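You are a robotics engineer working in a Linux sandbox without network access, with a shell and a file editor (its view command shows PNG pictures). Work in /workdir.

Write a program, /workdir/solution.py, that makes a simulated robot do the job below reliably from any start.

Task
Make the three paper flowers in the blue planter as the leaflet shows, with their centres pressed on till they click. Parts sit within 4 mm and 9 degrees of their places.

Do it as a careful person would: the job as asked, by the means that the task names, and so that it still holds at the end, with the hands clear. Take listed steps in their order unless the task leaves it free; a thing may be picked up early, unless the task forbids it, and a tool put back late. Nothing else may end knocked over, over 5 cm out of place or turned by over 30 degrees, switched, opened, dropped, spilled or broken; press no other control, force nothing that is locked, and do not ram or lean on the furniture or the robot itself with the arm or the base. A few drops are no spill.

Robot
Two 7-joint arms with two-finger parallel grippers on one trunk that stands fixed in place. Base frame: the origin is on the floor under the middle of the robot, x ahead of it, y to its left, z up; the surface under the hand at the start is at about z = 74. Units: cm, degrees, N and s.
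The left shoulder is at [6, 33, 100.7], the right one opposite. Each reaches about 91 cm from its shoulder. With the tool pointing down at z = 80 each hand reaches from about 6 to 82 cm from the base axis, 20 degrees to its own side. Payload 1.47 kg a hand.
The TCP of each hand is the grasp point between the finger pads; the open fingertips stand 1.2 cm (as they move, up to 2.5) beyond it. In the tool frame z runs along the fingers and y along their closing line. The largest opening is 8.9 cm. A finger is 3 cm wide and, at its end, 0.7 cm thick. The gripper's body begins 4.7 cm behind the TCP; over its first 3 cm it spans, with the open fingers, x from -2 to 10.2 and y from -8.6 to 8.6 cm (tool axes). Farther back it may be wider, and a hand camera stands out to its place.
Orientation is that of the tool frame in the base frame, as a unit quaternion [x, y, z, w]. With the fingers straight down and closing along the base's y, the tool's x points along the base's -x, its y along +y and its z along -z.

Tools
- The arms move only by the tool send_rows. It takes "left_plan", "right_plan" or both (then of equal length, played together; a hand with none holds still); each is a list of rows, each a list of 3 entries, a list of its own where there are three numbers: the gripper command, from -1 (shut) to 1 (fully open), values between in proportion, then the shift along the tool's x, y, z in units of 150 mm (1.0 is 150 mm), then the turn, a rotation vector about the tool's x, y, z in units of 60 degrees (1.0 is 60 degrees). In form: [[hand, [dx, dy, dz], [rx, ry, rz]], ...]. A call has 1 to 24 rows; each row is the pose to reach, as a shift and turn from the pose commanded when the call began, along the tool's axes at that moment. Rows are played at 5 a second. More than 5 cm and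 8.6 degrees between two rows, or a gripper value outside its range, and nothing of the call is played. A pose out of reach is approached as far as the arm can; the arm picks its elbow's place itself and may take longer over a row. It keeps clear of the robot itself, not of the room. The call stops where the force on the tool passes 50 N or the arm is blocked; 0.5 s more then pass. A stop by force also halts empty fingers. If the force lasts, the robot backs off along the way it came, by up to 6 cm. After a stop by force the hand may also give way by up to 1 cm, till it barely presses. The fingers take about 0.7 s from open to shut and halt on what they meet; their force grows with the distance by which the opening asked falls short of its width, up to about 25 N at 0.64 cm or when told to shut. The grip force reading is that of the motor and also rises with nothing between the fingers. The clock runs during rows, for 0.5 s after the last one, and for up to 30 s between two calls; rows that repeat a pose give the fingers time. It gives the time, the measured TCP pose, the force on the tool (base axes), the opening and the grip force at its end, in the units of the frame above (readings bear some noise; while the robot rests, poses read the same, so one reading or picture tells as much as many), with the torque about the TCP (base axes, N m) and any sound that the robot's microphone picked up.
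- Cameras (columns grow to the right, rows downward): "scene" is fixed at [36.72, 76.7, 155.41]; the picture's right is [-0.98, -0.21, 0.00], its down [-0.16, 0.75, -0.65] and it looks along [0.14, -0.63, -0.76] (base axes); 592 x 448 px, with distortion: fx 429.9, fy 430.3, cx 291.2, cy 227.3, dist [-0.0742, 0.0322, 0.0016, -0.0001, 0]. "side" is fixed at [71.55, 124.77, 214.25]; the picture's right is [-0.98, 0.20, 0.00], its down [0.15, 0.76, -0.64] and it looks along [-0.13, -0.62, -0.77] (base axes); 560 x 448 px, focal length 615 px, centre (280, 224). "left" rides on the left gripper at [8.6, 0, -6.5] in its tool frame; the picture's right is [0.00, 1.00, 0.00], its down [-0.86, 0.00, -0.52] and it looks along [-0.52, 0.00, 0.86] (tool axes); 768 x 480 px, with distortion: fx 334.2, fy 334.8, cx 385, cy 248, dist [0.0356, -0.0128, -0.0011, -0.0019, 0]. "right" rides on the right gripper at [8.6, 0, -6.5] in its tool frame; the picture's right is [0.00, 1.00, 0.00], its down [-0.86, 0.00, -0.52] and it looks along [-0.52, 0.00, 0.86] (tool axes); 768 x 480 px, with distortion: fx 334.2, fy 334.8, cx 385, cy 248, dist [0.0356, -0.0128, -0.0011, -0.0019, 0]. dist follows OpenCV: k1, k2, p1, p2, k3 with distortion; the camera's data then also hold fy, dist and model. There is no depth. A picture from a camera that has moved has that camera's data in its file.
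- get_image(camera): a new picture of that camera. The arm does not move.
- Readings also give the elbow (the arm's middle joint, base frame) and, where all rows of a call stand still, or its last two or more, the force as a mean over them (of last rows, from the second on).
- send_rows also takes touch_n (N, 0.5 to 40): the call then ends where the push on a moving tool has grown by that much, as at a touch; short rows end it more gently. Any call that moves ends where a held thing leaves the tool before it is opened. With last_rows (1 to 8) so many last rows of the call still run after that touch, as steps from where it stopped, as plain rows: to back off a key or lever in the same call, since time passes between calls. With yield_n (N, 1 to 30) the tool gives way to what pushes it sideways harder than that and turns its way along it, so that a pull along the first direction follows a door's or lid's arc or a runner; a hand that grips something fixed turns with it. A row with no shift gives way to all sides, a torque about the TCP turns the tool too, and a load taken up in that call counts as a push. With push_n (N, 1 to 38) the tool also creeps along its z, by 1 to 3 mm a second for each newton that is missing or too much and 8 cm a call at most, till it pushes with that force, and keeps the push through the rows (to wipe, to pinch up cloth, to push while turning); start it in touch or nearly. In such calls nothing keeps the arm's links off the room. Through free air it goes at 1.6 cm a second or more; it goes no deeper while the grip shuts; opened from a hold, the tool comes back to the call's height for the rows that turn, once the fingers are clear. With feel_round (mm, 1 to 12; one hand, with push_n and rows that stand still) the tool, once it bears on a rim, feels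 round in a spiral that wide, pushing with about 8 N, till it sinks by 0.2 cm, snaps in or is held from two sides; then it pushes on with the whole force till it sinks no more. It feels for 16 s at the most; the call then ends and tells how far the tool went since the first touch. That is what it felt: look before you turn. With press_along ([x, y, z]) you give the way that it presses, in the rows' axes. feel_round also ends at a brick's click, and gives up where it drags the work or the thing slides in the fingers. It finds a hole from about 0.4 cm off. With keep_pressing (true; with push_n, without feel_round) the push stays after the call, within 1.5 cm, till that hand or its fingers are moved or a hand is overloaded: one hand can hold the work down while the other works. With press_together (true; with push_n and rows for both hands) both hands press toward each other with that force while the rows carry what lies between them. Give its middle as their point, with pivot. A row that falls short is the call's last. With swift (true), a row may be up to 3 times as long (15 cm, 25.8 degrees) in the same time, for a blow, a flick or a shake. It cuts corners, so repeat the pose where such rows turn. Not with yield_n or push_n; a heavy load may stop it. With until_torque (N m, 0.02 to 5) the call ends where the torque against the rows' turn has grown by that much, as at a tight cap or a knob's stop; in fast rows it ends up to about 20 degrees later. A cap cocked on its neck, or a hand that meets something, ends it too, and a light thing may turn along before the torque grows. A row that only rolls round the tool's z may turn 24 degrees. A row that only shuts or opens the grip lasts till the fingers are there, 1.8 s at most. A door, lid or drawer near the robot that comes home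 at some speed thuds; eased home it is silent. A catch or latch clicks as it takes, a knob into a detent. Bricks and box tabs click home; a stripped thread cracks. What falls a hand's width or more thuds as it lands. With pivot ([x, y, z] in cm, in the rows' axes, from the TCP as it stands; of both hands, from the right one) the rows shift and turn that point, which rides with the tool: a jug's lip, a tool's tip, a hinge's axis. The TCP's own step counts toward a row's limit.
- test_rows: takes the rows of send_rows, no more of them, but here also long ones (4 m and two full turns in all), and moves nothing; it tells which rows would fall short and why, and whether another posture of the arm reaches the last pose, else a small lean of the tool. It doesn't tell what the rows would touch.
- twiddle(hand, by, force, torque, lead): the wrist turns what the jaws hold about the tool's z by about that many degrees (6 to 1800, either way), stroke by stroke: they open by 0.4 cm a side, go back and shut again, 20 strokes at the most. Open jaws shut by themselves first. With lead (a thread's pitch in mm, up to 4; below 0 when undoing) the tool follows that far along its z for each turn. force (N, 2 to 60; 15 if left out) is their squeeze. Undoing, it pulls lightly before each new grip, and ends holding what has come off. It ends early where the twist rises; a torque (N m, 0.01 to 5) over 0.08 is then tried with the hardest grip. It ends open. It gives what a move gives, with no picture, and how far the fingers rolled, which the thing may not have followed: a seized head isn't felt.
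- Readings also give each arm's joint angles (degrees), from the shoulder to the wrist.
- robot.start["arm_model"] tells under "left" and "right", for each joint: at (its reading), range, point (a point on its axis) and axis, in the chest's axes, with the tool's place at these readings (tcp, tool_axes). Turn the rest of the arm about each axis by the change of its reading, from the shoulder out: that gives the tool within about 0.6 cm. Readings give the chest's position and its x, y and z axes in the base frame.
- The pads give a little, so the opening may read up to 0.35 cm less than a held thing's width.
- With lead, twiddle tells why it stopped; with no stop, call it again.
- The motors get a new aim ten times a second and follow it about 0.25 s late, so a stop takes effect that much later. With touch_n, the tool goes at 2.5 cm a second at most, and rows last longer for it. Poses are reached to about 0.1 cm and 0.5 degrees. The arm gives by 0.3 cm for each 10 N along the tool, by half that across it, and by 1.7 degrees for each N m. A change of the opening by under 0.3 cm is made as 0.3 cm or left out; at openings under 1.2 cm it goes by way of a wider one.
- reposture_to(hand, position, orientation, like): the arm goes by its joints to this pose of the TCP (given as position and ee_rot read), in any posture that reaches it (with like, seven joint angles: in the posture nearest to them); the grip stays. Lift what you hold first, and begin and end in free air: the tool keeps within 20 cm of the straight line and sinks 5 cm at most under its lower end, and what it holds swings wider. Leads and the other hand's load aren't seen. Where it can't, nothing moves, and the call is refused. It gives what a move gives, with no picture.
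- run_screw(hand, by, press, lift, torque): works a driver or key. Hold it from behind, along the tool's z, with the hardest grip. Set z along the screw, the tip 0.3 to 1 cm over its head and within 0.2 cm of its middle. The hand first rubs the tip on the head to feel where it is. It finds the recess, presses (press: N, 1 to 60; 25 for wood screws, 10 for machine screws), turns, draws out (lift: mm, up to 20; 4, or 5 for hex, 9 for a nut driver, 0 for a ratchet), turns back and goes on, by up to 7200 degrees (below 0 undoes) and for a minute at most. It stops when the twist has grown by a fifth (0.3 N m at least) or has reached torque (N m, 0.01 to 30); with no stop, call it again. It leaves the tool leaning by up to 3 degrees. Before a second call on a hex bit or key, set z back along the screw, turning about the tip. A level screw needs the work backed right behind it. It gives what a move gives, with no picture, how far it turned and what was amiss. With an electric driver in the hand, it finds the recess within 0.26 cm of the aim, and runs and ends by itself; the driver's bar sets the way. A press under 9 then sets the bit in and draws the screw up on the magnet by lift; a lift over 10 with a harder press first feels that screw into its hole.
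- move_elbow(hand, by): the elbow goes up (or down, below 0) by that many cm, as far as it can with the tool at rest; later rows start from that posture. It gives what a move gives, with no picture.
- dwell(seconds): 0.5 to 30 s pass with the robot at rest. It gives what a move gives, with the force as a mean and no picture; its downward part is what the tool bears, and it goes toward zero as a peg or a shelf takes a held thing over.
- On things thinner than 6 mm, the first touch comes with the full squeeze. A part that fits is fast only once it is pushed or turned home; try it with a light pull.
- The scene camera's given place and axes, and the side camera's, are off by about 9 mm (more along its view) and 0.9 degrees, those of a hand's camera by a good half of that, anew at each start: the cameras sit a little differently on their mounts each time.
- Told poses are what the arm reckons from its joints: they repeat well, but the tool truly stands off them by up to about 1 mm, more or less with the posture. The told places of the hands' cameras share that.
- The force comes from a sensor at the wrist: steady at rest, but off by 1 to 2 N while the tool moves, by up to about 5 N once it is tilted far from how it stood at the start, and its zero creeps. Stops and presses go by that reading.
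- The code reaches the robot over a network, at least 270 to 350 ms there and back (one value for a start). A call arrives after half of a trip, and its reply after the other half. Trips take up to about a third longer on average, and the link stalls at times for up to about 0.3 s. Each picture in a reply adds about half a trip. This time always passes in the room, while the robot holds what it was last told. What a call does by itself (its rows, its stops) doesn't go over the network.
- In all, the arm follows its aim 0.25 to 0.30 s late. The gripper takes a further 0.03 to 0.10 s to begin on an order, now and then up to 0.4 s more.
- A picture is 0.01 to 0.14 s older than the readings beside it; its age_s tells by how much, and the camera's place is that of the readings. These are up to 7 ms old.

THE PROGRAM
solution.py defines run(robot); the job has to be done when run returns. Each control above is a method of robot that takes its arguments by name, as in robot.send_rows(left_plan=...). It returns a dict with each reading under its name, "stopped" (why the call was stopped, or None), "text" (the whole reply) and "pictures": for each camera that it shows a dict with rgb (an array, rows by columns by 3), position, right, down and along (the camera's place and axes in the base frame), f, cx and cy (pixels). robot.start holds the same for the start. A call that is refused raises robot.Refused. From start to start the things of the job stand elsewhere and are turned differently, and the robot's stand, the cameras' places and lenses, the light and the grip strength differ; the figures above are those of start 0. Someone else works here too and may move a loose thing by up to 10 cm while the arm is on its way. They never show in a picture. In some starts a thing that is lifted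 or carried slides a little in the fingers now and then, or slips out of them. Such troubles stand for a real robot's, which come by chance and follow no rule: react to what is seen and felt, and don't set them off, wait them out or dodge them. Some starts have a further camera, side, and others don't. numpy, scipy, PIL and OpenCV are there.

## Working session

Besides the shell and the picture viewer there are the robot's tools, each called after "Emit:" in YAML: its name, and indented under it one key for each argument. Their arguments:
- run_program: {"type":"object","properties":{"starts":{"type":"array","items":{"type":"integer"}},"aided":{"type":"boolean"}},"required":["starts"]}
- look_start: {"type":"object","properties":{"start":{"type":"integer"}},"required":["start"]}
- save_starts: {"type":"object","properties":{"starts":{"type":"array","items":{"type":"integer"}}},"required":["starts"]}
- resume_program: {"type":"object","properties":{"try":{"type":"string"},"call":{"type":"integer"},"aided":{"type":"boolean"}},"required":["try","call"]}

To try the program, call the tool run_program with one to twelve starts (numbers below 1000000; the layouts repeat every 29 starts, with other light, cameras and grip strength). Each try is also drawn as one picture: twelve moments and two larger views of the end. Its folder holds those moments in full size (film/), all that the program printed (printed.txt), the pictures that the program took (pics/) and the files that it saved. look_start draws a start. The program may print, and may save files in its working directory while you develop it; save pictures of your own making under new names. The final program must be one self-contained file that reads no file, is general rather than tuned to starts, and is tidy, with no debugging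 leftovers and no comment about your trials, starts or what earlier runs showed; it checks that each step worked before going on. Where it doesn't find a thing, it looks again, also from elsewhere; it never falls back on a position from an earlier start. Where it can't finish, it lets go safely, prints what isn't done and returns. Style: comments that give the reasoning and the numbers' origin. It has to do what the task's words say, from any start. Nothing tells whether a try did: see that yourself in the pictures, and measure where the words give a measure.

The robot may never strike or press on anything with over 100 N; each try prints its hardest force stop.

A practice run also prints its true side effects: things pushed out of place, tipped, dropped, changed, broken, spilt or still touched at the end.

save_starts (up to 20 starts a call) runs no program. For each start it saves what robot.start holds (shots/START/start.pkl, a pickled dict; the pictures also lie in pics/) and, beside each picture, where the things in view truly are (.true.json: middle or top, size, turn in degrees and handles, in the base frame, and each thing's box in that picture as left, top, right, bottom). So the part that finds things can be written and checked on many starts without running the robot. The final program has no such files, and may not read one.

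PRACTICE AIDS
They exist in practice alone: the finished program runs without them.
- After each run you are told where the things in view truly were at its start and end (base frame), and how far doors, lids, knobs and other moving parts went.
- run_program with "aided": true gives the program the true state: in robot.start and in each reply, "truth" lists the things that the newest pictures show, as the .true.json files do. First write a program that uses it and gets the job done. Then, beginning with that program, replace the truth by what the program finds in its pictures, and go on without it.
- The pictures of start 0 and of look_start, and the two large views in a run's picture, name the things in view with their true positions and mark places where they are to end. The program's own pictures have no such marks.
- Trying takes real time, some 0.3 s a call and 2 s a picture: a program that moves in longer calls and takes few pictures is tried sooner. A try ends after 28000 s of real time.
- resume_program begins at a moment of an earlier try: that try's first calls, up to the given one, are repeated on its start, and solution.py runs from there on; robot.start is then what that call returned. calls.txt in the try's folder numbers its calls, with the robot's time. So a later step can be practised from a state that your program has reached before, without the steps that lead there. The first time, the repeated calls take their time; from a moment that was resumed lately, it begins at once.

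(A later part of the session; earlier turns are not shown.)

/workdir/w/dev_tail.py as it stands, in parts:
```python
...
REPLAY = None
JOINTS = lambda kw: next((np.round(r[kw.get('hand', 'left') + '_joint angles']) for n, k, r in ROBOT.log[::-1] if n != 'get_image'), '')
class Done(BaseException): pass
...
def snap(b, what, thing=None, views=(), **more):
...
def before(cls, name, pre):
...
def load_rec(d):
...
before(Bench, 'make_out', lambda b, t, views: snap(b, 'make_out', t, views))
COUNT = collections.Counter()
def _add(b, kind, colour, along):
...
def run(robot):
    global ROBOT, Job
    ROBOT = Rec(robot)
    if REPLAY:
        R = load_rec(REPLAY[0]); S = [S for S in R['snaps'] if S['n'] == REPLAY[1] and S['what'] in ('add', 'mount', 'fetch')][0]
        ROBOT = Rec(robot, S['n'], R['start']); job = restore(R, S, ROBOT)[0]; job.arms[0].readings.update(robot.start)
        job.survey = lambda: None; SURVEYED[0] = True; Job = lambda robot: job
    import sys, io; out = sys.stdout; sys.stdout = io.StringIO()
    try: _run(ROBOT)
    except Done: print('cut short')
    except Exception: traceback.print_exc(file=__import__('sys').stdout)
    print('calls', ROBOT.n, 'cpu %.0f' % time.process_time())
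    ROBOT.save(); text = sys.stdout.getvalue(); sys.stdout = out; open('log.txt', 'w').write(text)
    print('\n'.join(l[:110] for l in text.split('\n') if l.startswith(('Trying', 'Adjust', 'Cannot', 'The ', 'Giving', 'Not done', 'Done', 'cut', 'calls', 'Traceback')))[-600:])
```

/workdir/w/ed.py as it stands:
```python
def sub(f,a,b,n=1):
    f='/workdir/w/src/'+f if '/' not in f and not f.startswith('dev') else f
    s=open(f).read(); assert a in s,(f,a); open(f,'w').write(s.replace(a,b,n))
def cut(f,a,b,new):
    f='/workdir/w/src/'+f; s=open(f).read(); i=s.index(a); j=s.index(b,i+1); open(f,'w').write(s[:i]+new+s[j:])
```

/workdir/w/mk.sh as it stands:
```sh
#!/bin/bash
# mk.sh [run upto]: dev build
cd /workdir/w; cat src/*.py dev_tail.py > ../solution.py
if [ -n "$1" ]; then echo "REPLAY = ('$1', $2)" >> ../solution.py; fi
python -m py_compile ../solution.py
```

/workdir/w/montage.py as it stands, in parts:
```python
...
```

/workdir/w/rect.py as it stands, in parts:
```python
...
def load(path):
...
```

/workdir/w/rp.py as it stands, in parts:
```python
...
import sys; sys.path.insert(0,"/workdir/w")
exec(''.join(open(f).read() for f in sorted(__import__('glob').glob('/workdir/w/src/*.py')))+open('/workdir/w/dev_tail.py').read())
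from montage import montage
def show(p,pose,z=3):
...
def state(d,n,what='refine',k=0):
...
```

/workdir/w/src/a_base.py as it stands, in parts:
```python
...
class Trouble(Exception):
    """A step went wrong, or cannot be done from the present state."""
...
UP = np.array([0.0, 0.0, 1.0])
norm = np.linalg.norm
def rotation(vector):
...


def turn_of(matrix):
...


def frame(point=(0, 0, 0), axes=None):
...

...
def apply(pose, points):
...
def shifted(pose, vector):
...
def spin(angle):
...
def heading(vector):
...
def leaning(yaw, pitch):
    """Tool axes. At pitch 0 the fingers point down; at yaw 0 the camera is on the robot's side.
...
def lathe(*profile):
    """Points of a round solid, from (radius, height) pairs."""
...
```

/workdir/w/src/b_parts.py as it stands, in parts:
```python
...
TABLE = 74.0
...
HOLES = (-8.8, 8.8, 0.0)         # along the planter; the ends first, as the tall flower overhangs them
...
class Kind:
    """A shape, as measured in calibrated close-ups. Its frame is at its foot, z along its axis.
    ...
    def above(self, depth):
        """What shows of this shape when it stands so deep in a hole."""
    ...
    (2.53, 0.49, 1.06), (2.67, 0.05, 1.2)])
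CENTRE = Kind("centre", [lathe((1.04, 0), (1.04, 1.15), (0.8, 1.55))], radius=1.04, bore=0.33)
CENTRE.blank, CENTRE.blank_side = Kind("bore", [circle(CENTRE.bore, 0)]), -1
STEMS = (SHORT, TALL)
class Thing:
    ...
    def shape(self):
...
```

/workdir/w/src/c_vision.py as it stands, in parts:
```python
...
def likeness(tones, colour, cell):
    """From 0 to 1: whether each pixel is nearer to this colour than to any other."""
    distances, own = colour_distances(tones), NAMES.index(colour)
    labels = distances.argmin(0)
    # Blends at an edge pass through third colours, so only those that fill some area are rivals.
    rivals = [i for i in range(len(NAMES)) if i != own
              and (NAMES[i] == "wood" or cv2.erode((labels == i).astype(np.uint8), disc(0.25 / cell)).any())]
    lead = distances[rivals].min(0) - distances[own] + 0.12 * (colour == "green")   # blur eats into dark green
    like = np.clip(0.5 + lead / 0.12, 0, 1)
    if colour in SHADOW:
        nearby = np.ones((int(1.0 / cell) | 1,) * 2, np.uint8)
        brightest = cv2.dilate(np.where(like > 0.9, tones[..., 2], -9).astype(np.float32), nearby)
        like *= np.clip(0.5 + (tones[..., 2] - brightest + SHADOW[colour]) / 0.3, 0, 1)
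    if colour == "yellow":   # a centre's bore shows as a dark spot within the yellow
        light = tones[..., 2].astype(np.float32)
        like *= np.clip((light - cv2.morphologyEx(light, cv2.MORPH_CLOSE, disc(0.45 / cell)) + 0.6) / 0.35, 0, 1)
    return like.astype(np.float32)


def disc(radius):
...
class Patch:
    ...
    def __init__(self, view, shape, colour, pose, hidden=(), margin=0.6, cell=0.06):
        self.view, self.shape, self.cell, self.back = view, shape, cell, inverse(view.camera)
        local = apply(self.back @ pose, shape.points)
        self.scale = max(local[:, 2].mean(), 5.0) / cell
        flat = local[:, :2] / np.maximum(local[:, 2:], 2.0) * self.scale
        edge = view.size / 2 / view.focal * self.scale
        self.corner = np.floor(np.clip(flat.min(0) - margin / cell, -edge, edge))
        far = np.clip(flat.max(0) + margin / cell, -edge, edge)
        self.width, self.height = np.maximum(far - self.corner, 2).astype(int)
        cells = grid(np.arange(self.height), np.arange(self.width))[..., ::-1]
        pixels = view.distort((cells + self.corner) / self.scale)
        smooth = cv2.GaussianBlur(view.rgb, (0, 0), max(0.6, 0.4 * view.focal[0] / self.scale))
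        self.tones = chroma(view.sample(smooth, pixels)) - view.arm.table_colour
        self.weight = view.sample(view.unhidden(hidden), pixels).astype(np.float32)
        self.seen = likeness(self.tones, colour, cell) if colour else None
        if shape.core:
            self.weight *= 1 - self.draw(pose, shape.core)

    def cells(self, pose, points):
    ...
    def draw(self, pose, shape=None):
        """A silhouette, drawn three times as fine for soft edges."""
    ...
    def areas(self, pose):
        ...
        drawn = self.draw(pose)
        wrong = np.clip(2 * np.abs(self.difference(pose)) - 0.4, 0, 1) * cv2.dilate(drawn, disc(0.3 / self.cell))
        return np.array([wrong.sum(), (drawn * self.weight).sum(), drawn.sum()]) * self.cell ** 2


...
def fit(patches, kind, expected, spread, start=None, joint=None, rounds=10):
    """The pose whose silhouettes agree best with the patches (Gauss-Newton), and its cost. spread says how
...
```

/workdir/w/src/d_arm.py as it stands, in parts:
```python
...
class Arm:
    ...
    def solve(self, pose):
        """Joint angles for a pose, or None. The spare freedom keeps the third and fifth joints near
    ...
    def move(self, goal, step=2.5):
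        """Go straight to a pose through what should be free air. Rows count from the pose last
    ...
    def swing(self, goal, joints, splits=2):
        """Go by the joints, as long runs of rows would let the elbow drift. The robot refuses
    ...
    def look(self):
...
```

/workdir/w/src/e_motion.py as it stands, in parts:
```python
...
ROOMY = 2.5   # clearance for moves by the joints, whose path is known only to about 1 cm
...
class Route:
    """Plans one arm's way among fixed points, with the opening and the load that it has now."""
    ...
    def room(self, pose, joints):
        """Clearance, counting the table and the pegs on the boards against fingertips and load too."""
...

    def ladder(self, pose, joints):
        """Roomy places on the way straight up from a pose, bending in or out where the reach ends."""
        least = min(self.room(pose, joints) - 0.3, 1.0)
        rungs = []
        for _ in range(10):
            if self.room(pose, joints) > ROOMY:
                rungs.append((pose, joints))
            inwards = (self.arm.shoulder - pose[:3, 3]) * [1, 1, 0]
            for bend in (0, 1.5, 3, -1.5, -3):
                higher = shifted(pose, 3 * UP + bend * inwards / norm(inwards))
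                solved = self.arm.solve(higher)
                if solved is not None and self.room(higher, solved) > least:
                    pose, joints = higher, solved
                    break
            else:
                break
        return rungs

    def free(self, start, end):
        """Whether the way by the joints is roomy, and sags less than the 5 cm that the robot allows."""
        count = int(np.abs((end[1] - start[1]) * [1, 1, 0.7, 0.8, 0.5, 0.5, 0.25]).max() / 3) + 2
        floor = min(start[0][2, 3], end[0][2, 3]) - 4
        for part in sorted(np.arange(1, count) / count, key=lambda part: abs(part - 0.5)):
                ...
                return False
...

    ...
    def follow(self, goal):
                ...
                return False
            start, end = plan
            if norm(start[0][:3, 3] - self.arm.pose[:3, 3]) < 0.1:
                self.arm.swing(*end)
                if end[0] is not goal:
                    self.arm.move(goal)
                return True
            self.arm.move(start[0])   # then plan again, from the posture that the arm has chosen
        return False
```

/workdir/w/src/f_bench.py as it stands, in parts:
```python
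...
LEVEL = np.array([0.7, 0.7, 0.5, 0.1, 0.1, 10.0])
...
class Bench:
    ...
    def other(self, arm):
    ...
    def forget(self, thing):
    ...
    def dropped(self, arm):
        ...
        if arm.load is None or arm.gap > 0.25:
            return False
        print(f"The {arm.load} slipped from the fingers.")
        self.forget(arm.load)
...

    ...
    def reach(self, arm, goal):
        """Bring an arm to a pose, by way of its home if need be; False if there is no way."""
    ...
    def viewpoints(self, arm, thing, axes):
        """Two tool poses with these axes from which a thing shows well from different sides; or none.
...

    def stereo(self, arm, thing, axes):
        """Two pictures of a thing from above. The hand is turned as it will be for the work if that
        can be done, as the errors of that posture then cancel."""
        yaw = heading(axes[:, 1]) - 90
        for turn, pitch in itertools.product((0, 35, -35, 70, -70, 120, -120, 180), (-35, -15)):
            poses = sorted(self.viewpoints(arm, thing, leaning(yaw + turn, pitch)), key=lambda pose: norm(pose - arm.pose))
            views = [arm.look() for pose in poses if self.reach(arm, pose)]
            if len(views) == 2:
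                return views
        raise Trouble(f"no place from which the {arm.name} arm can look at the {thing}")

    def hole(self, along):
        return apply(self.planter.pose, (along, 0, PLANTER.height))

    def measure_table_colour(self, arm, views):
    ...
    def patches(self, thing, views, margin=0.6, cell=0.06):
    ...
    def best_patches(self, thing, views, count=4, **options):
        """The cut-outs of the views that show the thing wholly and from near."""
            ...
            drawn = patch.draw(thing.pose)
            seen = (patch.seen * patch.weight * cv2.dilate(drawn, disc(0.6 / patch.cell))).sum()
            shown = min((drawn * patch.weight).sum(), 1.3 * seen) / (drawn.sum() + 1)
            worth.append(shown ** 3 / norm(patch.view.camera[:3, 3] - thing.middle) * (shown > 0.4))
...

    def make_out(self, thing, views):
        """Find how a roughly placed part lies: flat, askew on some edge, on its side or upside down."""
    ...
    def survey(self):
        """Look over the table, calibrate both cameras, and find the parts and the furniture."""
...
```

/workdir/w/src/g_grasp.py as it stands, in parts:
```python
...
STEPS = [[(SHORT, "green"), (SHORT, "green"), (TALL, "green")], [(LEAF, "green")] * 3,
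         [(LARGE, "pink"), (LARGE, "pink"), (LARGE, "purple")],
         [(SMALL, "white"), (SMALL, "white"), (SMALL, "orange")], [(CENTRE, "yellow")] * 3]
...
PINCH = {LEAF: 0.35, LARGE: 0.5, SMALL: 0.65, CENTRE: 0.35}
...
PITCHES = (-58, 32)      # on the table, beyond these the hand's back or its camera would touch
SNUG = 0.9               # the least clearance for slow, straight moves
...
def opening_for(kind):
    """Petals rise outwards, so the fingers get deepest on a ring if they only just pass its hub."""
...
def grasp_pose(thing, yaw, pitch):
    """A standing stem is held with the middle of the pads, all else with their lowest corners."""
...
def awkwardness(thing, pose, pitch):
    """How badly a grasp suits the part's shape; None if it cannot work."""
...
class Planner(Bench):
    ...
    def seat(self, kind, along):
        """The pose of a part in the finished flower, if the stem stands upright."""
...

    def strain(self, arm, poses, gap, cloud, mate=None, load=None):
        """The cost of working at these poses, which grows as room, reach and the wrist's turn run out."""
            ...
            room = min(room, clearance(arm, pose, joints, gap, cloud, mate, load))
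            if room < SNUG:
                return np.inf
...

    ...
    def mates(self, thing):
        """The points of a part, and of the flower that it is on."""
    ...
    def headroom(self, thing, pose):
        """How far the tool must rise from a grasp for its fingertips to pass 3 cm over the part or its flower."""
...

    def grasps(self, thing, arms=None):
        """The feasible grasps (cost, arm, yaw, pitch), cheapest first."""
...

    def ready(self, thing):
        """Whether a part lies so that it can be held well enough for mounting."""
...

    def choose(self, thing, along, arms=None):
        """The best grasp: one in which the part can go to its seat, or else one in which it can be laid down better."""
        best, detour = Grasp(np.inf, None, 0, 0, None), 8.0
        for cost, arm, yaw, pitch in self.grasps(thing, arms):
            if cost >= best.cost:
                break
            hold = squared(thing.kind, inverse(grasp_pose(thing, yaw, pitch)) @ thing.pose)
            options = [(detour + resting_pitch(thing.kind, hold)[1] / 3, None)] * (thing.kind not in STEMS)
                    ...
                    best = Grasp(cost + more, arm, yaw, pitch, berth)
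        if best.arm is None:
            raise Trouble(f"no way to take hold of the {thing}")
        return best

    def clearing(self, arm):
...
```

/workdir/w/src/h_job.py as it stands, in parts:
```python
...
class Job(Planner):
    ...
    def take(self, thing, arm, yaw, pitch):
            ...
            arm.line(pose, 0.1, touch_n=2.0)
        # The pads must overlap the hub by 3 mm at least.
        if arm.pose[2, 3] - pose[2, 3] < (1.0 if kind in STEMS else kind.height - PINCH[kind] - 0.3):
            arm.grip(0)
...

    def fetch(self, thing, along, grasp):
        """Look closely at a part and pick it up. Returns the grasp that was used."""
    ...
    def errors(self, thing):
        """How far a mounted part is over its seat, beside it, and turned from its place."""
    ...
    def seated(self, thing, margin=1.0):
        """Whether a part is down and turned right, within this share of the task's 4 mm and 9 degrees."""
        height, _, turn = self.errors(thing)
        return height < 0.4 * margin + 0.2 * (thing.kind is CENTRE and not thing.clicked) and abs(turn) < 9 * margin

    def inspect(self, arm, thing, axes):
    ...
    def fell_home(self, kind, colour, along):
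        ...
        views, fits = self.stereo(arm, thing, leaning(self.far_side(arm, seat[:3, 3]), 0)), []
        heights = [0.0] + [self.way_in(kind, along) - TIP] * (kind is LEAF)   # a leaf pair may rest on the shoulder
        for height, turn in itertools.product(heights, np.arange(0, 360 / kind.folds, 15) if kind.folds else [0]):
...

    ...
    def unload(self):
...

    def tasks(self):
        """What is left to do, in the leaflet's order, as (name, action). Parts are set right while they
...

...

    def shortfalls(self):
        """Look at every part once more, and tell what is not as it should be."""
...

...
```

```bash
cd /workdir/w; cat > cen.py <<'E'
exec(open('rp.py').read())
import io,contextlib
def truth_at(R,n):
    T=None
    for i,(nm,kw,r) in enumerate(R['log'],1+R['n0']):
        if i<=n and r.get('truth'): T={**(T or {}),**{(u['name'],round(u['centre'][0]),round(u['centre'][1])):u for u in r['truth']}} if i>n-60 else T
    return list((T or {}).values())
ims=[]
for run in sys.argv[1:]:
    R=load_rec(run); seen=collections.Counter()
    for S in R['snaps']:
        if S['what']!='make_out': continue
        k=seen[S['n']]; seen[S['n']]+=1
        t=S['thing']; t=S['things'][t] if isinstance(t,int) else t
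        if t['kind']!='centre': continue
        job,t,v,m=state(R,S['n'],'make_out',k)
        T=[u for u in truth_at(R,S['n']) if u['name']=='flower centre']
        u=min(T,key=lambda u:norm(t.middle-u['centre']))
        if norm(t.middle-u['centre'])>2: continue
        P=job.best_patches(t,v,margin=1.6,cell=0.1)
        if len(P)<2: continue
        middle=frame(t.middle); kind=CENTRE
        ways=[(0,0,0),(180,0,0)]+[turn_of(spin(yaw)[:3,:3]@rotation([90,0,0])) for yaw in range(0,360,60)]
        F=[fit(P,kind,middle@frame(axes=rotation(w))@frame(-kind.middle),LEVEL*[1,1,1,1,1,1+2*(i>1)],joint=middle) for i,w in enumerate(ways)]
        F=F[:2]+[min(F[2:],key=lambda f:f[1])]
        print(run[-6:],S['n'],len(P),'true tilt',u['tilt'],'z',u['centre'][2],' | '.join('%5.0f low %5.2f'%(c,apply(p,kind.points)[:,2].min()-TABLE) for p,c in F),'BAD' if (np.argmin([F[0][1],F[1][1]*1.15,F[2][1]*1.15])!=(0 if u['tilt']<40 else 1 if u['tilt']>130 else 2)) else '')
        if (run,S['n']) in (('028_start4',819),) or (run=='028_start0' and abs(t.middle[1]+6.8)<.7): ims+=[show(p,F[0][0],4) for p in P]
if ims:
    H=max(i.shape[0] for i in ims); W=max(i.shape[1] for i in ims); ims+=[ims[0]*0]*(-len(ims)%4)
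    ims=[np.pad(i,((0,H-i.shape[0]),(0,W-i.shape[1]),(0,0))) for i in ims]
    cv2.imwrite('a.png',np.vstack([np.hstack(ims[i:i+4]) for i in range(0,len(ims),4)]))
E
python cen.py 028_start0 028_start1 028_start3 028_start4 028_start5 028_start6
```

```text
start0 60 4 true tilt 0 z 75.6   499 low  0.94 |  1547 low  0.52 |   610 low  0.48 
start0 60 4 true tilt 0 z 75.6   797 low  1.09 |  1950 low  0.66 |   610 low  0.69 BAD
start0 60 4 true tilt 0 z 74.8   265 low  0.19 |  1176 low -0.66 |   397 low -0.47 
start1 62 4 true tilt 0 z 75.6   409 low  0.99 |  1388 low  0.56 |   568 low  0.49 
start1 62 4 true tilt 0 z 75.6   162 low  0.89 |   999 low  0.51 |   320 low  0.37 
start1 62 4 true tilt 0 z 74.8   262 low  0.36 |  1306 low -0.23 |   370 low -0.18 
start1 610 2 true tilt 0 z 75.6    97 low  0.89 |   638 low  0.33 |   163 low  0.49 
start1 641 2 true tilt 0 z 74.8   152 low  0.20 |   768 low -0.39 |   100 low -0.16 BAD
start1 649 2 true tilt 0 z 74.8   102 low  0.29 |   637 low -0.36 |   107 low -0.18 
start1 657 2 true tilt 0 z 74.8   144 low  0.20 |   782 low -0.32 |    92 low -0.17 BAD
start1 680 2 true tilt 0 z 74.8   120 low  0.14 |   622 low -0.35 |   167 low -0.30 
start1 694 2 true tilt 0 z 74.8    91 low  0.14 |   610 low -0.38 |   136 low -0.35 
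start1 729 2 true tilt 0 z 75.6    73 low  0.86 |   532 low  0.40 |   159 low  0.44 
start3 62 4 true tilt 0 z 74.8   337 low  0.14 |  1262 low -0.41 |   296 low -0.31 
start3 62 4 true tilt 0 z 74.8   126 low  0.05 |   909 low -0.44 |   211 low -0.39 
start3 62 4 true tilt 0 z 74.8   107 low  0.20 |  1050 low -0.57 |   431 low -0.24 
start3 575 2 true tilt 0 z 74.8    84 low  0.13 |   614 low -0.36 |   107 low -0.35 
start3 612 2 true tilt 0 z 74.8    32 low -0.02 |   335 low -1.01 |   129 low -0.48 
start3 648 2 true tilt 0 z 74.8    42 low -0.02 |   510 low -0.52 |   122 low -0.41 
start4 62 4 true tilt 180 z 74.8   883 low  0.64 |   442 low  0.26 |   963 low  0.26 
start4 62 4 true tilt 0 z 74.8   320 low  0.26 |  1276 low -0.26 |   334 low -0.15 
start4 62 4 true tilt 0 z 74.8   117 low  0.10 |   865 low -0.53 |   663 low -0.60 
start4 557 2 true tilt 180 z 74.8   459 low  0.77 |   128 low  0.30 |   537 low  0.30 
start4 577 2 true tilt 90 z 76.0   390 low  0.74 |   134 low  0.25 |   465 low  0.34 BAD
start4 583 2 true tilt 180 z 74.8   271 low  0.61 |    98 low  0.21 |   358 low  0.19 
start4 602 2 true tilt 91 z 75.7   380 low  0.63 |   159 low  0.15 |   441 low  0.21 BAD
start4 608 2 true tilt 180 z 74.8   325 low  0.62 |    47 low  0.19 |   420 low  0.13 
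start4 627 2 true tilt 85 z 75.0   175 low  0.46 |   819 low -0.04 |    32 low  0.08 
start4 633 2 true tilt 85 z 75.0   119 low  0.50 |   664 low -0.01 |    26 low  0.07 
start4 652 2 true tilt 0 z 74.8    93 low  0.10 |   625 low -0.42 |   122 low -0.35 
start4 664 2 true tilt 0 z 74.8    63 low  0.17 |   497 low -0.36 |   163 low -0.35 
start4 691 3 true tilt 0 z 74.8   255 low -0.12 |   868 low -0.41 |   256 low -0.50 
start4 702 2 true tilt 0 z 74.8    91 low  0.13 |   566 low -0.35 |   151 low -0.28 
start4 708 2 true tilt 0 z 74.8    56 low  0.14 |   507 low -0.30 |   123 low -0.36 
start4 714 2 true tilt 0 z 74.8    77 low  0.15 |   545 low -0.33 |   138 low -0.29 
start4 750 2 true tilt 0 z 74.8    40 low  0.03 |   418 low -0.44 |   106 low -0.46 
start4 757 2 true tilt 0 z 74.8    89 low -0.01 |   584 low -0.54 |   148 low -0.51 
start4 798 2 true tilt 0 z 74.8    48 low  0.00 |   413 low -0.49 |   142 low -0.43 
start4 811 2 true tilt 0 z 74.8    63 low  0.05 |   432 low -0.39 |   131 low -0.41 
start4 819 2 true tilt 0 z 74.8   136 low  0.09 |   724 low -0.59 |    97 low -0.25 BAD
start5 60 4 true tilt 0 z 75.6   440 low  0.80 |  1434 low  0.35 |   428 low  0.37 
start5 60 4 true tilt 0 z 74.8   157 low -0.19 |   946 low -0.83 |   561 low -0.55 
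start5 60 4 true tilt 0 z 74.8   411 low  0.16 |  1448 low -0.30 |   598 low -0.34 
start5 579 2 true tilt 0 z 74.8    77 low  0.14 |   632 low -0.46 |   135 low -0.28 
start5 614 2 true tilt 0 z 74.8    92 low  0.12 |   631 low -0.34 |   116 low -0.33 
start5 649 2 true tilt 0 z 75.6   139 low  0.88 |   699 low  0.34 |   133 low  0.46 
start6 58 4 true tilt 0 z 75.6   373 low  0.98 |  1401 low  0.60 |   519 low  0.57 
start6 58 4 true tilt 0 z 74.8    88 low  0.05 |   751 low -0.41 |   232 low -0.43 
start6 58 4 true tilt 0 z 74.8    82 low  0.29 |   811 low -0.23 |   543 low -0.15 
```

```bash
cd /workdir/w; cat > cen2.py <<'E'
exec(open('rp.py').read())
ims=[]
for run,n in (('028_start4',633),('027_start2',738),('028_start4',819),('028_start1',641),('028_start4',557),('028_start5',649)):
    R=load_rec(run); job,t,v,m=state(R,n,'make_out')
    if (run,n) not in (('028_start4',819),('028_start1',641)): job.make_out(t,v)
    for p in job.patches(t,v,0.5,0.04): ims.append(show(p,t.pose,3))
H=max(i.shape[0] for i in ims); W=max(i.shape[1] for i in ims); ims+=[ims[0]*0]*(-len(ims)%4)
ims=[np.pad(i,((0,H-i.shape[0]),(0,W-i.shape[1]),(0,0))) for i in ims]
cv2.imwrite('a.png',np.vstack([np.hstack(ims[i:i+4]) for i in range(0,len(ims),4)]))
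E
python cen2.py >/dev/null; echo ok
```

```text
ok
```

View /workdir/w/a.png

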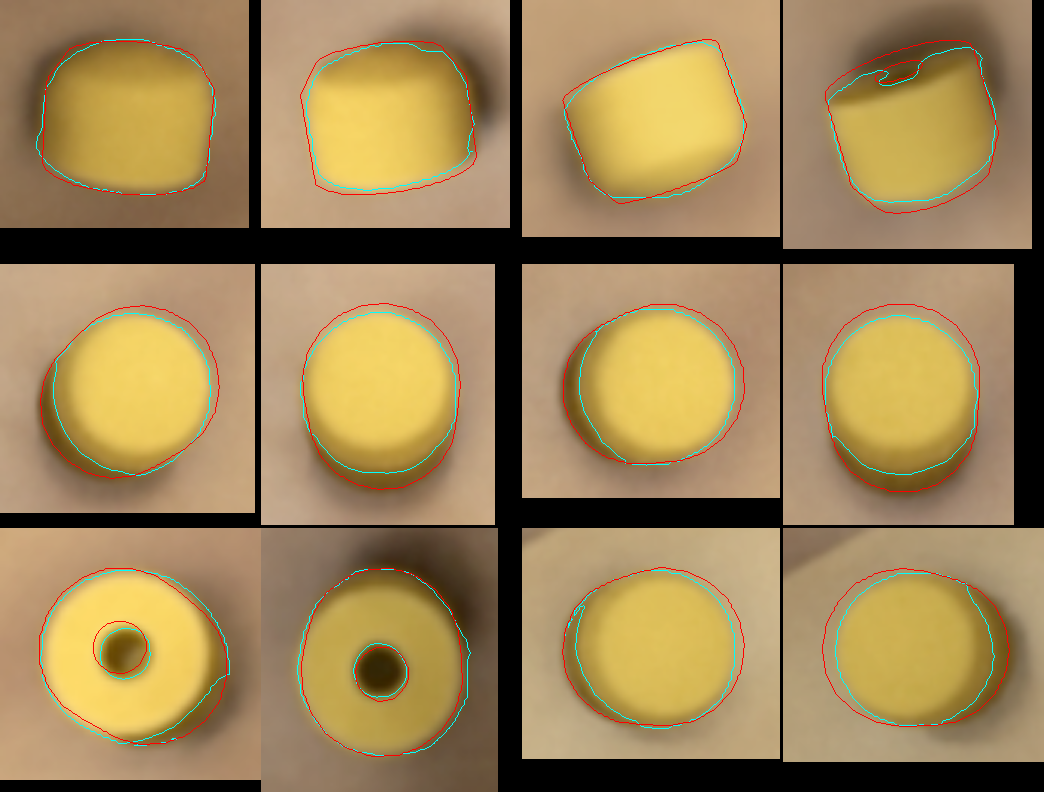

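```bash
cd /workdir/w; python - <<'E'
from ed import *
sub('c_vision.py','''        light = tones[..., 2].astype(np.float32)
''','''        light = np.where(like > 0.5, tones[..., 2], -3).astype(np.float32)
''')
sub('c_vision.py','''        like *= np.clip((light - cv2.morphologyEx(light, cv2.MORPH_CLOSE, disc(0.45 / cell)) + 0.6) / 0.35, 0, 1)''','''        like *= np.clip((tones[..., 2] - cv2.morphologyEx(light, cv2.MORPH_CLOSE, disc(0.45 / cell)) + 0.6) / 0.35, 0, 1)''')
sub('c_vision.py','''        if shape.core:
            self.weight *= 1 - self.draw(pose, shape.core)
''','''        self.hub = self.weight * self.draw(pose, shape.core) if shape.core else 0 * self.weight
        self.weight -= self.hub
''')
sub('c_vision.py','''        return np.array([wrong.sum(), (drawn * self.weight).sum(), drawn.sum()]) * self.cell ** 2
''','''        lacking = max(0, np.sum(self.hub * (1 - 3 * self.seen)))   # a third of a hub, at least, shows its colour
        return np.array([wrong.sum() + lacking, (drawn * self.weight + self.hub).sum(), drawn.sum()]) * self.cell ** 2
''')
sub('f_bench.py','''            seen = (patch.seen * patch.weight * cv2.dilate(drawn, disc(0.6 / patch.cell))).sum()
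            shown = min((drawn * patch.weight).sum(), 1.3 * seen) / (drawn.sum() + 1)''','''            weight = patch.weight + patch.hub
            seen = (patch.seen * weight * cv2.dilate(drawn, disc(0.6 / patch.cell))).sum()
            shown = min((drawn * weight).sum(), 1.3 * seen) / (drawn.sum() + 1)''')
E
cat > cen3.py <<'E'
exec(open('rp.py').read())
import io,contextlib
D=[]
for run,ns in (('028_start4',(633,557,664,750,819,608)),('027_start2',(738,814)),('028_start1',(610,641,694)),('028_start3',(575,612)),('028_start5',(579,649))):
    R=load_rec(run)
    for n in ns:
        job,t,v,m=state(R,n,'make_out')
        with contextlib.redirect_stdout(io.StringIO()): job.make_out(t,v)
        T=[r['truth'] for nm,kw,r in R['log'][:n-R['n0']] if r.get('truth')][-1]
        u=min([u for u in T if u['name']=='flower centre'],key=lambda u:norm(t.middle-u['centre']))
        print(run,n,round(t.tilt),u['tilt'],t.middle-u['centre'],u['size'],round(t.misfit,2))
        D.append((t,job.patches(t,v,0.5,0.06)))
def cost(p):
    k=Kind('centre',[lathe((p[0],0),(p[1],p[2]),(p[3],1.55))],radius=1.04,bore=.33); k.blank,k.blank_side=CENTRE.blank,-1
    c=0;z=[]
    for t,P in D:
        for q in P: q.shape=k
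        pose,cc=fit(P,k,t.pose,LEVEL*[1,1,1,50,50,1] if t.tilt>60 and t.tilt<120 else LEVEL,joint=frame(t.middle),rounds=4); c+=cc; z.append(apply(pose,k.points)[:,2].min()-74)
    return round(c),np.array(z)
for p in [(1.04,1.04,1.15,.8),(1.04,1.0,1.15,.8),(1.04,.96,1.15,.8),(1.04,1.04,.9,.8),(1.04,1.0,1.15,.7),(1.04,1.04,.9,.7),(1.04,1.04,.7,.8),(1.04,1.04,1.1,.7),(1.04,.98,1.25,.75)]: print(p,*cost(p))
E
python cen3.py
```

```text
028_start4 633 90 85 [-0.15 -0.01 -0.05] [2.1, 2.1, 1.6] 0.02
028_start4 557 180 180 [-0.11 -0.05  0.19] [2.1, 2.1, 1.6] 0.03
028_start4 664 0 0 [-0.11  0.06  0.  ] [2.1, 2.1, 1.6] 0.0
028_start4 750 0 0 [-0.08 -0.04 -0.06] [2.1, 2.1, 1.6] 0.0
028_start4 819 0 0 [-0.06  0.09 -0.1 ] [2.1, 2.1, 1.6] 0.0
028_start4 608 180 180 [-0.05  0.03  0.14] [2.1, 2.1, 1.6] 0.01
027_start2 738 90 85 [ 0.23 -0.08 -0.04] [2.1, 2.1, 1.6] 0.04
027_start2 814 180 180 [ 0.06 -0.06  0.16] [2.1, 2.1, 1.6] 0.0
028_start1 610 0 0 [-0.04 -0.25 -0.12] [2.1, 2.1, 1.6] 0.0
028_start1 641 0 0 [-0.07 -0.07 -0.01] [2.1, 2.1, 1.6] 0.0
028_start1 694 0 0 [-0.03 -0.28 -0.07] [2.1, 2.1, 1.6] 0.0
028_start3 575 0 0 [-0.01 -0.1  -0.05] [2.1, 2.1, 1.6] 0.0
028_start3 612 0 0 [-0.09 -0.06 -0.22] [2.1, 2.1, 1.6] 0.01
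028_start5 579 0 0 [-0.07 -0.07 -0.1 ] [2.1, 2.1, 1.6] 0.0
028_start5 649 0 0 [-0.01 -0.01 -0.17] [2.1, 2.1, 1.6] 0.0
(1.04, 1.04, 1.15, 0.8) 684 [-0.11  0.21  0.03 -0.04 -0.08  0.16 -0.15  0.18  0.7   0.02 -0.03 -0.03 -0.24 -0.07  0.66]
(1.04, 1.0, 1.15, 0.8) 821 [-0.06  0.18  0.14  0.04  0.02  0.12 -0.15  0.13  0.78  0.06  0.04  0.02 -0.15 -0.01  0.72]
(1.04, 0.96, 1.15, 0.8) 1111 [-0.03  0.14  0.17  0.08  0.04  0.08 -0.2   0.09  0.83  0.08  0.07  0.08 -0.    0.05  0.8 ]
(1.04, 1.04, 0.9, 0.8) 682 [-0.08  0.16  0.19  0.08  0.06  0.09 -0.14  0.12  0.83  0.1   0.08  0.07 -0.04  0.05  0.79]
(1.04, 1.0, 1.15, 0.7) 764 [-0.06  0.18  0.14  0.04  0.04  0.12 -0.12  0.13  0.78  0.06  0.04  0.03 -0.15 -0.01  0.72]
(1.04, 1.04, 0.9, 0.7) 655 [-0.09  0.13  0.22  0.11  0.14  0.09 -0.14  0.12  0.87  0.17  0.11  0.12 -0.07  0.08  0.83]
(1.04, 1.04, 0.7, 0.8) 1027 [-0.06  0.11  0.22  0.1   0.07  0.05 -0.16  0.09  0.86  0.11  0.1   0.1   0.01  0.08  0.83]
(1.04, 1.04, 1.1, 0.7) 602 [-0.1   0.21  0.04 -0.02 -0.03  0.16 -0.15  0.18  0.74  0.04 -0.01  0.   -0.19 -0.07  0.7 ]
(1.04, 0.98, 1.25, 0.75) 968 [-0.05  0.2   0.09  0.01 -0.05  0.12 -0.13  0.15  0.74  0.03 -0.01  0.   -0.14 -0.01  0.71]
```

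```bash
cd /workdir/w; python - <<'E'
from ed import *
sub('b_parts.py','lathe((1.04, 0), (1.04, 1.15), (0.8, 1.55))','lathe((1.04, 0), (1.04, 1.03), (0.72, 1.55))')
cut('e_motion.py','    def ladder(self','    def free(self','''    def ladder(self, pose, joints):
        """Roomy places (pose, joints, corners of the way there) on the way up from a pose.
        The way bends where the reach ends or something overhangs, towards the shoulder if it can."""
        least = min(self.room(pose, joints) - 0.3, 1.0)
        inwards = heading(self.arm.shoulder - pose[:3, 3])
        bends = [np.zeros(3)] + [apply(spin(inwards + turn), (far, 0, 0))
                                 for turn in (0, 180, 45, -45, 90, -90, 135, -135) for far in (1.5, 3)]
        rungs, way, last = [], [pose], None
        for _ in range(10):
            if self.room(pose, joints) > ROOMY:
                rungs.append((pose, joints, way))
            for bend in bends:
                higher = shifted(pose, 3 * UP + bend)
                solved = self.arm.solve(higher)
                if solved is not None and self.room(higher, solved) > least:
                    pose, joints, way, last = higher, solved, way[:-1 if bend is last else None] + [higher], bend
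                    break
            else:
                break
        return rungs

''')
cut('e_motion.py','''            start, end = plan
''','''        return False
''','''            start, end = plan
            if len(start[2]) == 1:
                self.arm.swing(*end[:2])
                for pose in end[2][-2::-1]:
                    self.arm.move(pose)
                return True
            for pose in start[2][1:]:   # then plan again, from the posture that the arm has chosen
                self.arm.move(pose)
''')
cut('f_bench.py','    def stereo(self','    def hole(self','''    def stereo(self, arm, thing, axes):
        """Two pictures of a thing from above. They are taken by this arm, and with the hand turned as it
        will be for the work, if that can be done: the errors of that posture then cancel."""
        yaw = heading(axes[:, 1]) - 90
        turns = (0, 35, -35, 70, -70, 120, -120, 180)
        for arm, pitches in itertools.product((arm, self.other(arm)), ((-35, -15), (-55, 5))):
            for turn, pitch in itertools.product(turns, pitches):
                poses = sorted(self.viewpoints(arm, thing, leaning(yaw + turn, pitch)), key=lambda pose: norm(pose - arm.pose))
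                views = [arm.look() for pose in poses if self.reach(arm, pose)]
                if len(views) == 2:
                    return views
        raise Trouble(f"no place from which to look at the {thing}")

''')
sub('g_grasp.py','''    def strain(self, arm, poses, gap, cloud, mate=None, load=None):''','''    def strain(self, arm, poses, gap, cloud, mate=None, load=None, least=SNUG):''')
sub('g_grasp.py','if room < SNUG:','if room < least:')
cut('g_grasp.py','    def grasps(self','    def ready(self','''    def grasps(self, thing, arms=None, least=SNUG):
        """The grasps (cost, arm, yaw, pitch) that leave this much room and have a way out, cheapest first."""
        kind, found, routes = thing.kind, [], {}
        pitches = ((PITCHES[0], -45, -30, 0, 15, PITCHES[1]) if thing.tilt > 45
                   else (-30, -20, -8) if kind in STEMS else (-55, -46, -38, -25, -8, 15))
        mate = self.mates(thing)
        for arm in arms or self.arms:
            cloud = self.cloud(arm, self.flower(thing.flower) if thing.flower is not None else [thing])
            routes[arm] = Route(arm, cloud)
            for yaw, pitch in itertools.product(range(0, 360, 15), pitches):
                pose = grasp_pose(thing, yaw, pitch)
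                cost = awkwardness(thing, pose, pitch)
                if cost is not None:
                    over = shifted(pose, UP * self.headroom(thing, pose))
                    cost += self.strain(arm, [pose, over], opening_for(kind), cloud, mate, least=least)
                    found += [(cost, arm, yaw, pitch, over)] * bool(cost < np.inf)
        for *grasp, over in sorted(found, key=lambda grasp: grasp[0]):
            if routes[grasp[1]].leads_out(over):
                yield grasp

    def cramped(self, thing):
        """Whether a loose part lies so near the planter that the flowers will be in the way of taking it."""
        if thing.kind in STEMS or norm(self.planter.cloud[:, :2] - thing.middle[:2], axis=1).min() > 12:
            return False
        now = self.things
        self.things = [other for other in now if other.kind not in STEMS]
        self.things += [Thing(kind, colour, self.seat(kind, along)) for step in STEPS[:3] for along, (kind, colour) in zip(HOLES, step)]
        cramped = next(self.grasps(thing, least=2.0), None) is None
        self.things = now
        return cramped

''')
sub('e_motion.py','''    def free(self''','''    def leads_out(self, pose):
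        """Whether there is a way up from a pose to the free air over the flowers."""
        return any(rung[0][2, 3] > TABLE + 12 for rung in self.ladder(pose, self.arm.solve(pose)))

    def free(self''')
sub('g_grasp.py','''        for cost, arm, yaw, pitch in self.grasps(thing, arms):
            if cost >= best.cost:
                break
''','''        for cost, arm, yaw, pitch in self.grasps(thing, arms, least):
            if cost >= best.cost:
                break
''')
sub('g_grasp.py','def choose(self, thing, along, arms=None):','def choose(self, thing, along, arms=None, least=SNUG):')
sub('g_grasp.py','''        if best.arm is None:
            raise Trouble(f"no way to take hold of the {thing}")
        return best
''','''        if best.arm is not None:
            return best
        if arms or least == SNUG:   # as a last resort, with either arm and with half the room
            return self.choose(thing, along, None, SNUG if arms else SNUG / 2)
        self.forget(thing)   # so that it is looked at afresh
        raise Trouble(f"no way to take hold of the {thing}")
''')
sub('h_job.py','''        # The pads must overlap the hub by 3 mm at least.
        if arm.pose[2, 3] - pose[2, 3] < (1.0 if kind in STEMS else kind.height - PINCH[kind] - 0.3):''','''        # The pads must overlap the hub by 1.5 mm at least.
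        if arm.pose[2, 3] - pose[2, 3] < (1.0 if kind in STEMS else kind.height - PINCH[kind] - 0.15):''')
sub('h_job.py','''        """Whether a part is down and turned right, within this share of the task's 4 mm and 9 degrees."""
        height, _, turn = self.errors(thing)
        return height < 0.4 * margin + 0.2 * (thing.kind is CENTRE and not thing.clicked) and abs(turn) < 9 * margin
''','''        """Whether a part is down to within the task's 4 mm, and turned right to within this share of its 9 degrees."""
        height, _, turn = self.errors(thing)
        return height < 0.4 and abs(turn) < 9 * margin
''')
cut('h_job.py','    def tasks(self','    def shortfalls(self','''    def move_aside(self, thing):
        self.fetch(thing, None, self.choose(thing, None))

    def tasks(self):
        """What is left to do, in the leaflet's order, as (action, its arguments, the tries allowed). Parts are
        set right while they are on top, and to well within the tolerance, as later steps may shift them a little."""
        for thing in self.things if len(self.flower(HOLES[-1])) == 0 else ():
            if thing.kind.bore and self.cramped(thing):
                yield self.move_aside, (thing,), 2
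        for number, step in enumerate(STEPS):
            for along, (kind, colour) in zip(HOLES, step):
                flower = self.flower(along)
                if len(flower) == number:
                    yield self.add, (kind, colour, along), 12
                elif len(flower) == number + 1 and not self.seated(flower[-1], 0.6):
                    yield self.adjust, (flower[-1],), 5
        for along in HOLES:
            flower = self.flower(along)
            if len(flower) == len(STEPS) and (not flower[-1].clicked or self.errors(flower[-1])[1] > 0.22):
                yield self.press, (along,), 4

    def make_flowers(self):
        self.survey()
        tries = collections.Counter()
        for _ in range(100):   # some twenty tasks, and room for repeats
            task = next((task for task in self.tasks() if tries[task] < task[2]), None)
            if task is None:
                return
            tries[task] += 1
            try:
                self.unload()
                task[0](*task[1])
                self.unload()
            except Trouble as trouble:
                print(f"Trying again: {trouble}.")

''')
s=open('dev_tail.py').read()
s=s.replace("COUNT = collections","before(Job, 'move_aside', lambda b, t: (snap(b, 'add'), print('Aside', t, t.middle)))\nCOUNT = collections").replace("('Trying', 'Adjust',","('Trying', 'Aside', 'Adjust',").replace("l[:110]","l[:75]").replace("[-600:]","[-400:]")
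open('dev_tail.py','w').write(s)
exec(open('rp.py').read())
R=load_rec('028_start5')
for i,(n,kw,r) in enumerate(R['log'],1):
    if n=='get_image' and 176<i<192: print(i,[(u['centre'],u['tilt'],u['yaw']) for u in r['truth'] if u['name']=='leaf pair'])
import time
for run,n in (('028_start4',62),('028_start0',60),('028_start1',62),('028_start3',62),('028_start5',60),('028_start6',58)):
    job,t,v,m=state(run,n,'add'); t0=time.time()
    print(run,[(str(t),t.middle[:2].round()) for t in job.things if t.kind.bore and job.cramped(t)],round(time.time()-t0,1))
E
python cen.py 028_start0 028_start1 028_start4 028_start5 | awk '{r=$(NF-2)/$9; if ($6==0 && $9>0.6*$(NF-2) || /BAD/) print}'
```

```text
177 [([54.7, -39.2, 75.5], 0, -156.0), ([66.9, -46.9, 74.7], 0, -35.0), ([82.6, -32.1, 74.7], 0, -36.0)]
179 [([54.7, -39.2, 75.5], 0, -156.0), ([66.9, -46.9, 74.7], 0, -35.0), ([82.6, -32.1, 74.7], 0, -36.0)]
188 [([56.7, -37.1, 75.5], 0, 169.0), ([66.9, -46.9, 74.7], 0, -35.0), ([82.6, -32.1, 74.7], 0, -36.0)]
190 [([56.7, -37.1, 75.5], 0, 169.0), ([66.9, -46.9, 74.7], 0, -35.0), ([82.6, -32.1, 74.7], 0, -36.0)]
028_start4 [('yellow centre', array([ 61., -10.])), ('yellow centre', array([63., -1.]))] 2.1
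028_start0 [] 0.9
028_start1 [('yellow centre', array([62.,  1.]))] 2.0
028_start3 [('yellow centre', array([61., -1.]))] 1.6
028_start5 [('yellow centre', array([ 50., -13.]))] 2.6
028_start6 [] 1.4
start0 60 4 true tilt 0 z 75.6   214 low  0.88 |   907 low  0.42 |   309 low  0.38 
start4 577 2 true tilt 90 z 76.0   324 low  0.65 |    35 low  0.12 |   445 low  0.14 BAD
start4 602 2 true tilt 91 z 75.7   323 low  0.60 |    43 low  0.07 |   462 low  0.10 BAD
```

```bash
cd /workdir/w; sed -i 's/least=2.0), None)/least=1.6), None)/' src/g_grasp.py; cat > score.py <<'E'
# score.py RUNGLOB : end state of aided runs by the last truth, and hazards in the log
import sys,glob,pickle,numpy as np,re
wrap=lambda a,p:(a+p/2)%p-p/2
for d in sorted(glob.glob('/workdir/runs/'+sys.argv[1]+'*')):
    try: R=pickle.load(open(d+'/rec.pkl','rb'))
    except Exception: print(d,'no rec'); continue
    log=open(d+'/log.txt').read(); last={}
    for n,kw,r in R['log']:
        T=r.get('truth') or []
        for nm in set(u['name'] for u in T):
            c=[u for u in T if u['name']==nm]
            if len(c)>=(1 if nm in('flower planter','tall stem') else 2 if nm=='short stem' else 3): last[nm]=c
    s=''
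    if 'flower planter' in last:
        P=last['flower planter'][0]; a=np.radians(P['yaw']); H=[np.array(P['centre'][:2])+k*np.array([np.cos(a),np.sin(a)]) for k in(-8.8,0,8.8)]
        for nm,per,off in(('leaf pair',180,35),('large petal ring',45,0),('small petal ring',60,0),('flower centre',0,0)):
            c=last.get(nm,[])
            s+=' %s %.2f'%(nm.split()[0],max([min(np.linalg.norm(np.array(u['centre'][:2])-h) for h in H) for u in c],default=-1))
            if per: s+='/%.0f'%max([abs(wrap(u['yaw']-P['yaw']-off,per)) for u in c],default=-1)
    F=max([np.linalg.norm(r.get(h+'_force',[0])) for n,kw,r in R['log'] for h in('left','right') if 'push_n' not in kw],default=0)
    print(d[14:],'DONE' if 'Done:' in log else 'fail',s,'| calls',len(R['log']),'F %.0f'%F,'retry',log.count('Trying'),'slip',log.count('slipped'),'leant',log.count('leant'),'adj',log.count('Adjusting'),'pecks',log.count('slide:'),'lay',log.count('lay_down'))
E
python score.py 028; ./mk.sh
```

```text
028_start0 fail  leaf 36.19/33 large 30.57/9 small 23.29/12 flower 16.25 | calls 355 F 3 retry 7 slip 0 leant 0 adj 0 pecks 7 lay 1
028_start1 DONE  leaf 0.12/1 large 0.13/0 small 0.13/2 flower 0.13 | calls 813 F 4 retry 3 slip 0 leant 0 adj 0 pecks 17 lay 3
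028_start3 DONE  leaf 0.11/1 large 0.11/1 small 0.11/1 flower 0.05 | calls 732 F 4 retry 1 slip 0 leant 0 adj 0 pecks 15 lay 1
028_start4 fail  leaf 0.14/2 large 0.14/4 small 0.15/1 flower 8.81 | calls 821 F 3 retry 10 slip 1 leant 0 adj 0 pecks 14 lay 6
028_start5 DONE  leaf 0.10/3 large 0.14/1 small 0.10/1 flower 0.13 | calls 731 F 4 retry 2 slip 0 leant 0 adj 0 pecks 18 lay 1
028_start6 fail  leaf 0.12/1 large 23.69/20 small 28.64/25 flower 17.41 | calls 352 F 1 retry 6 slip 0 leant 0 adj 1 pecks 7 lay 2
```

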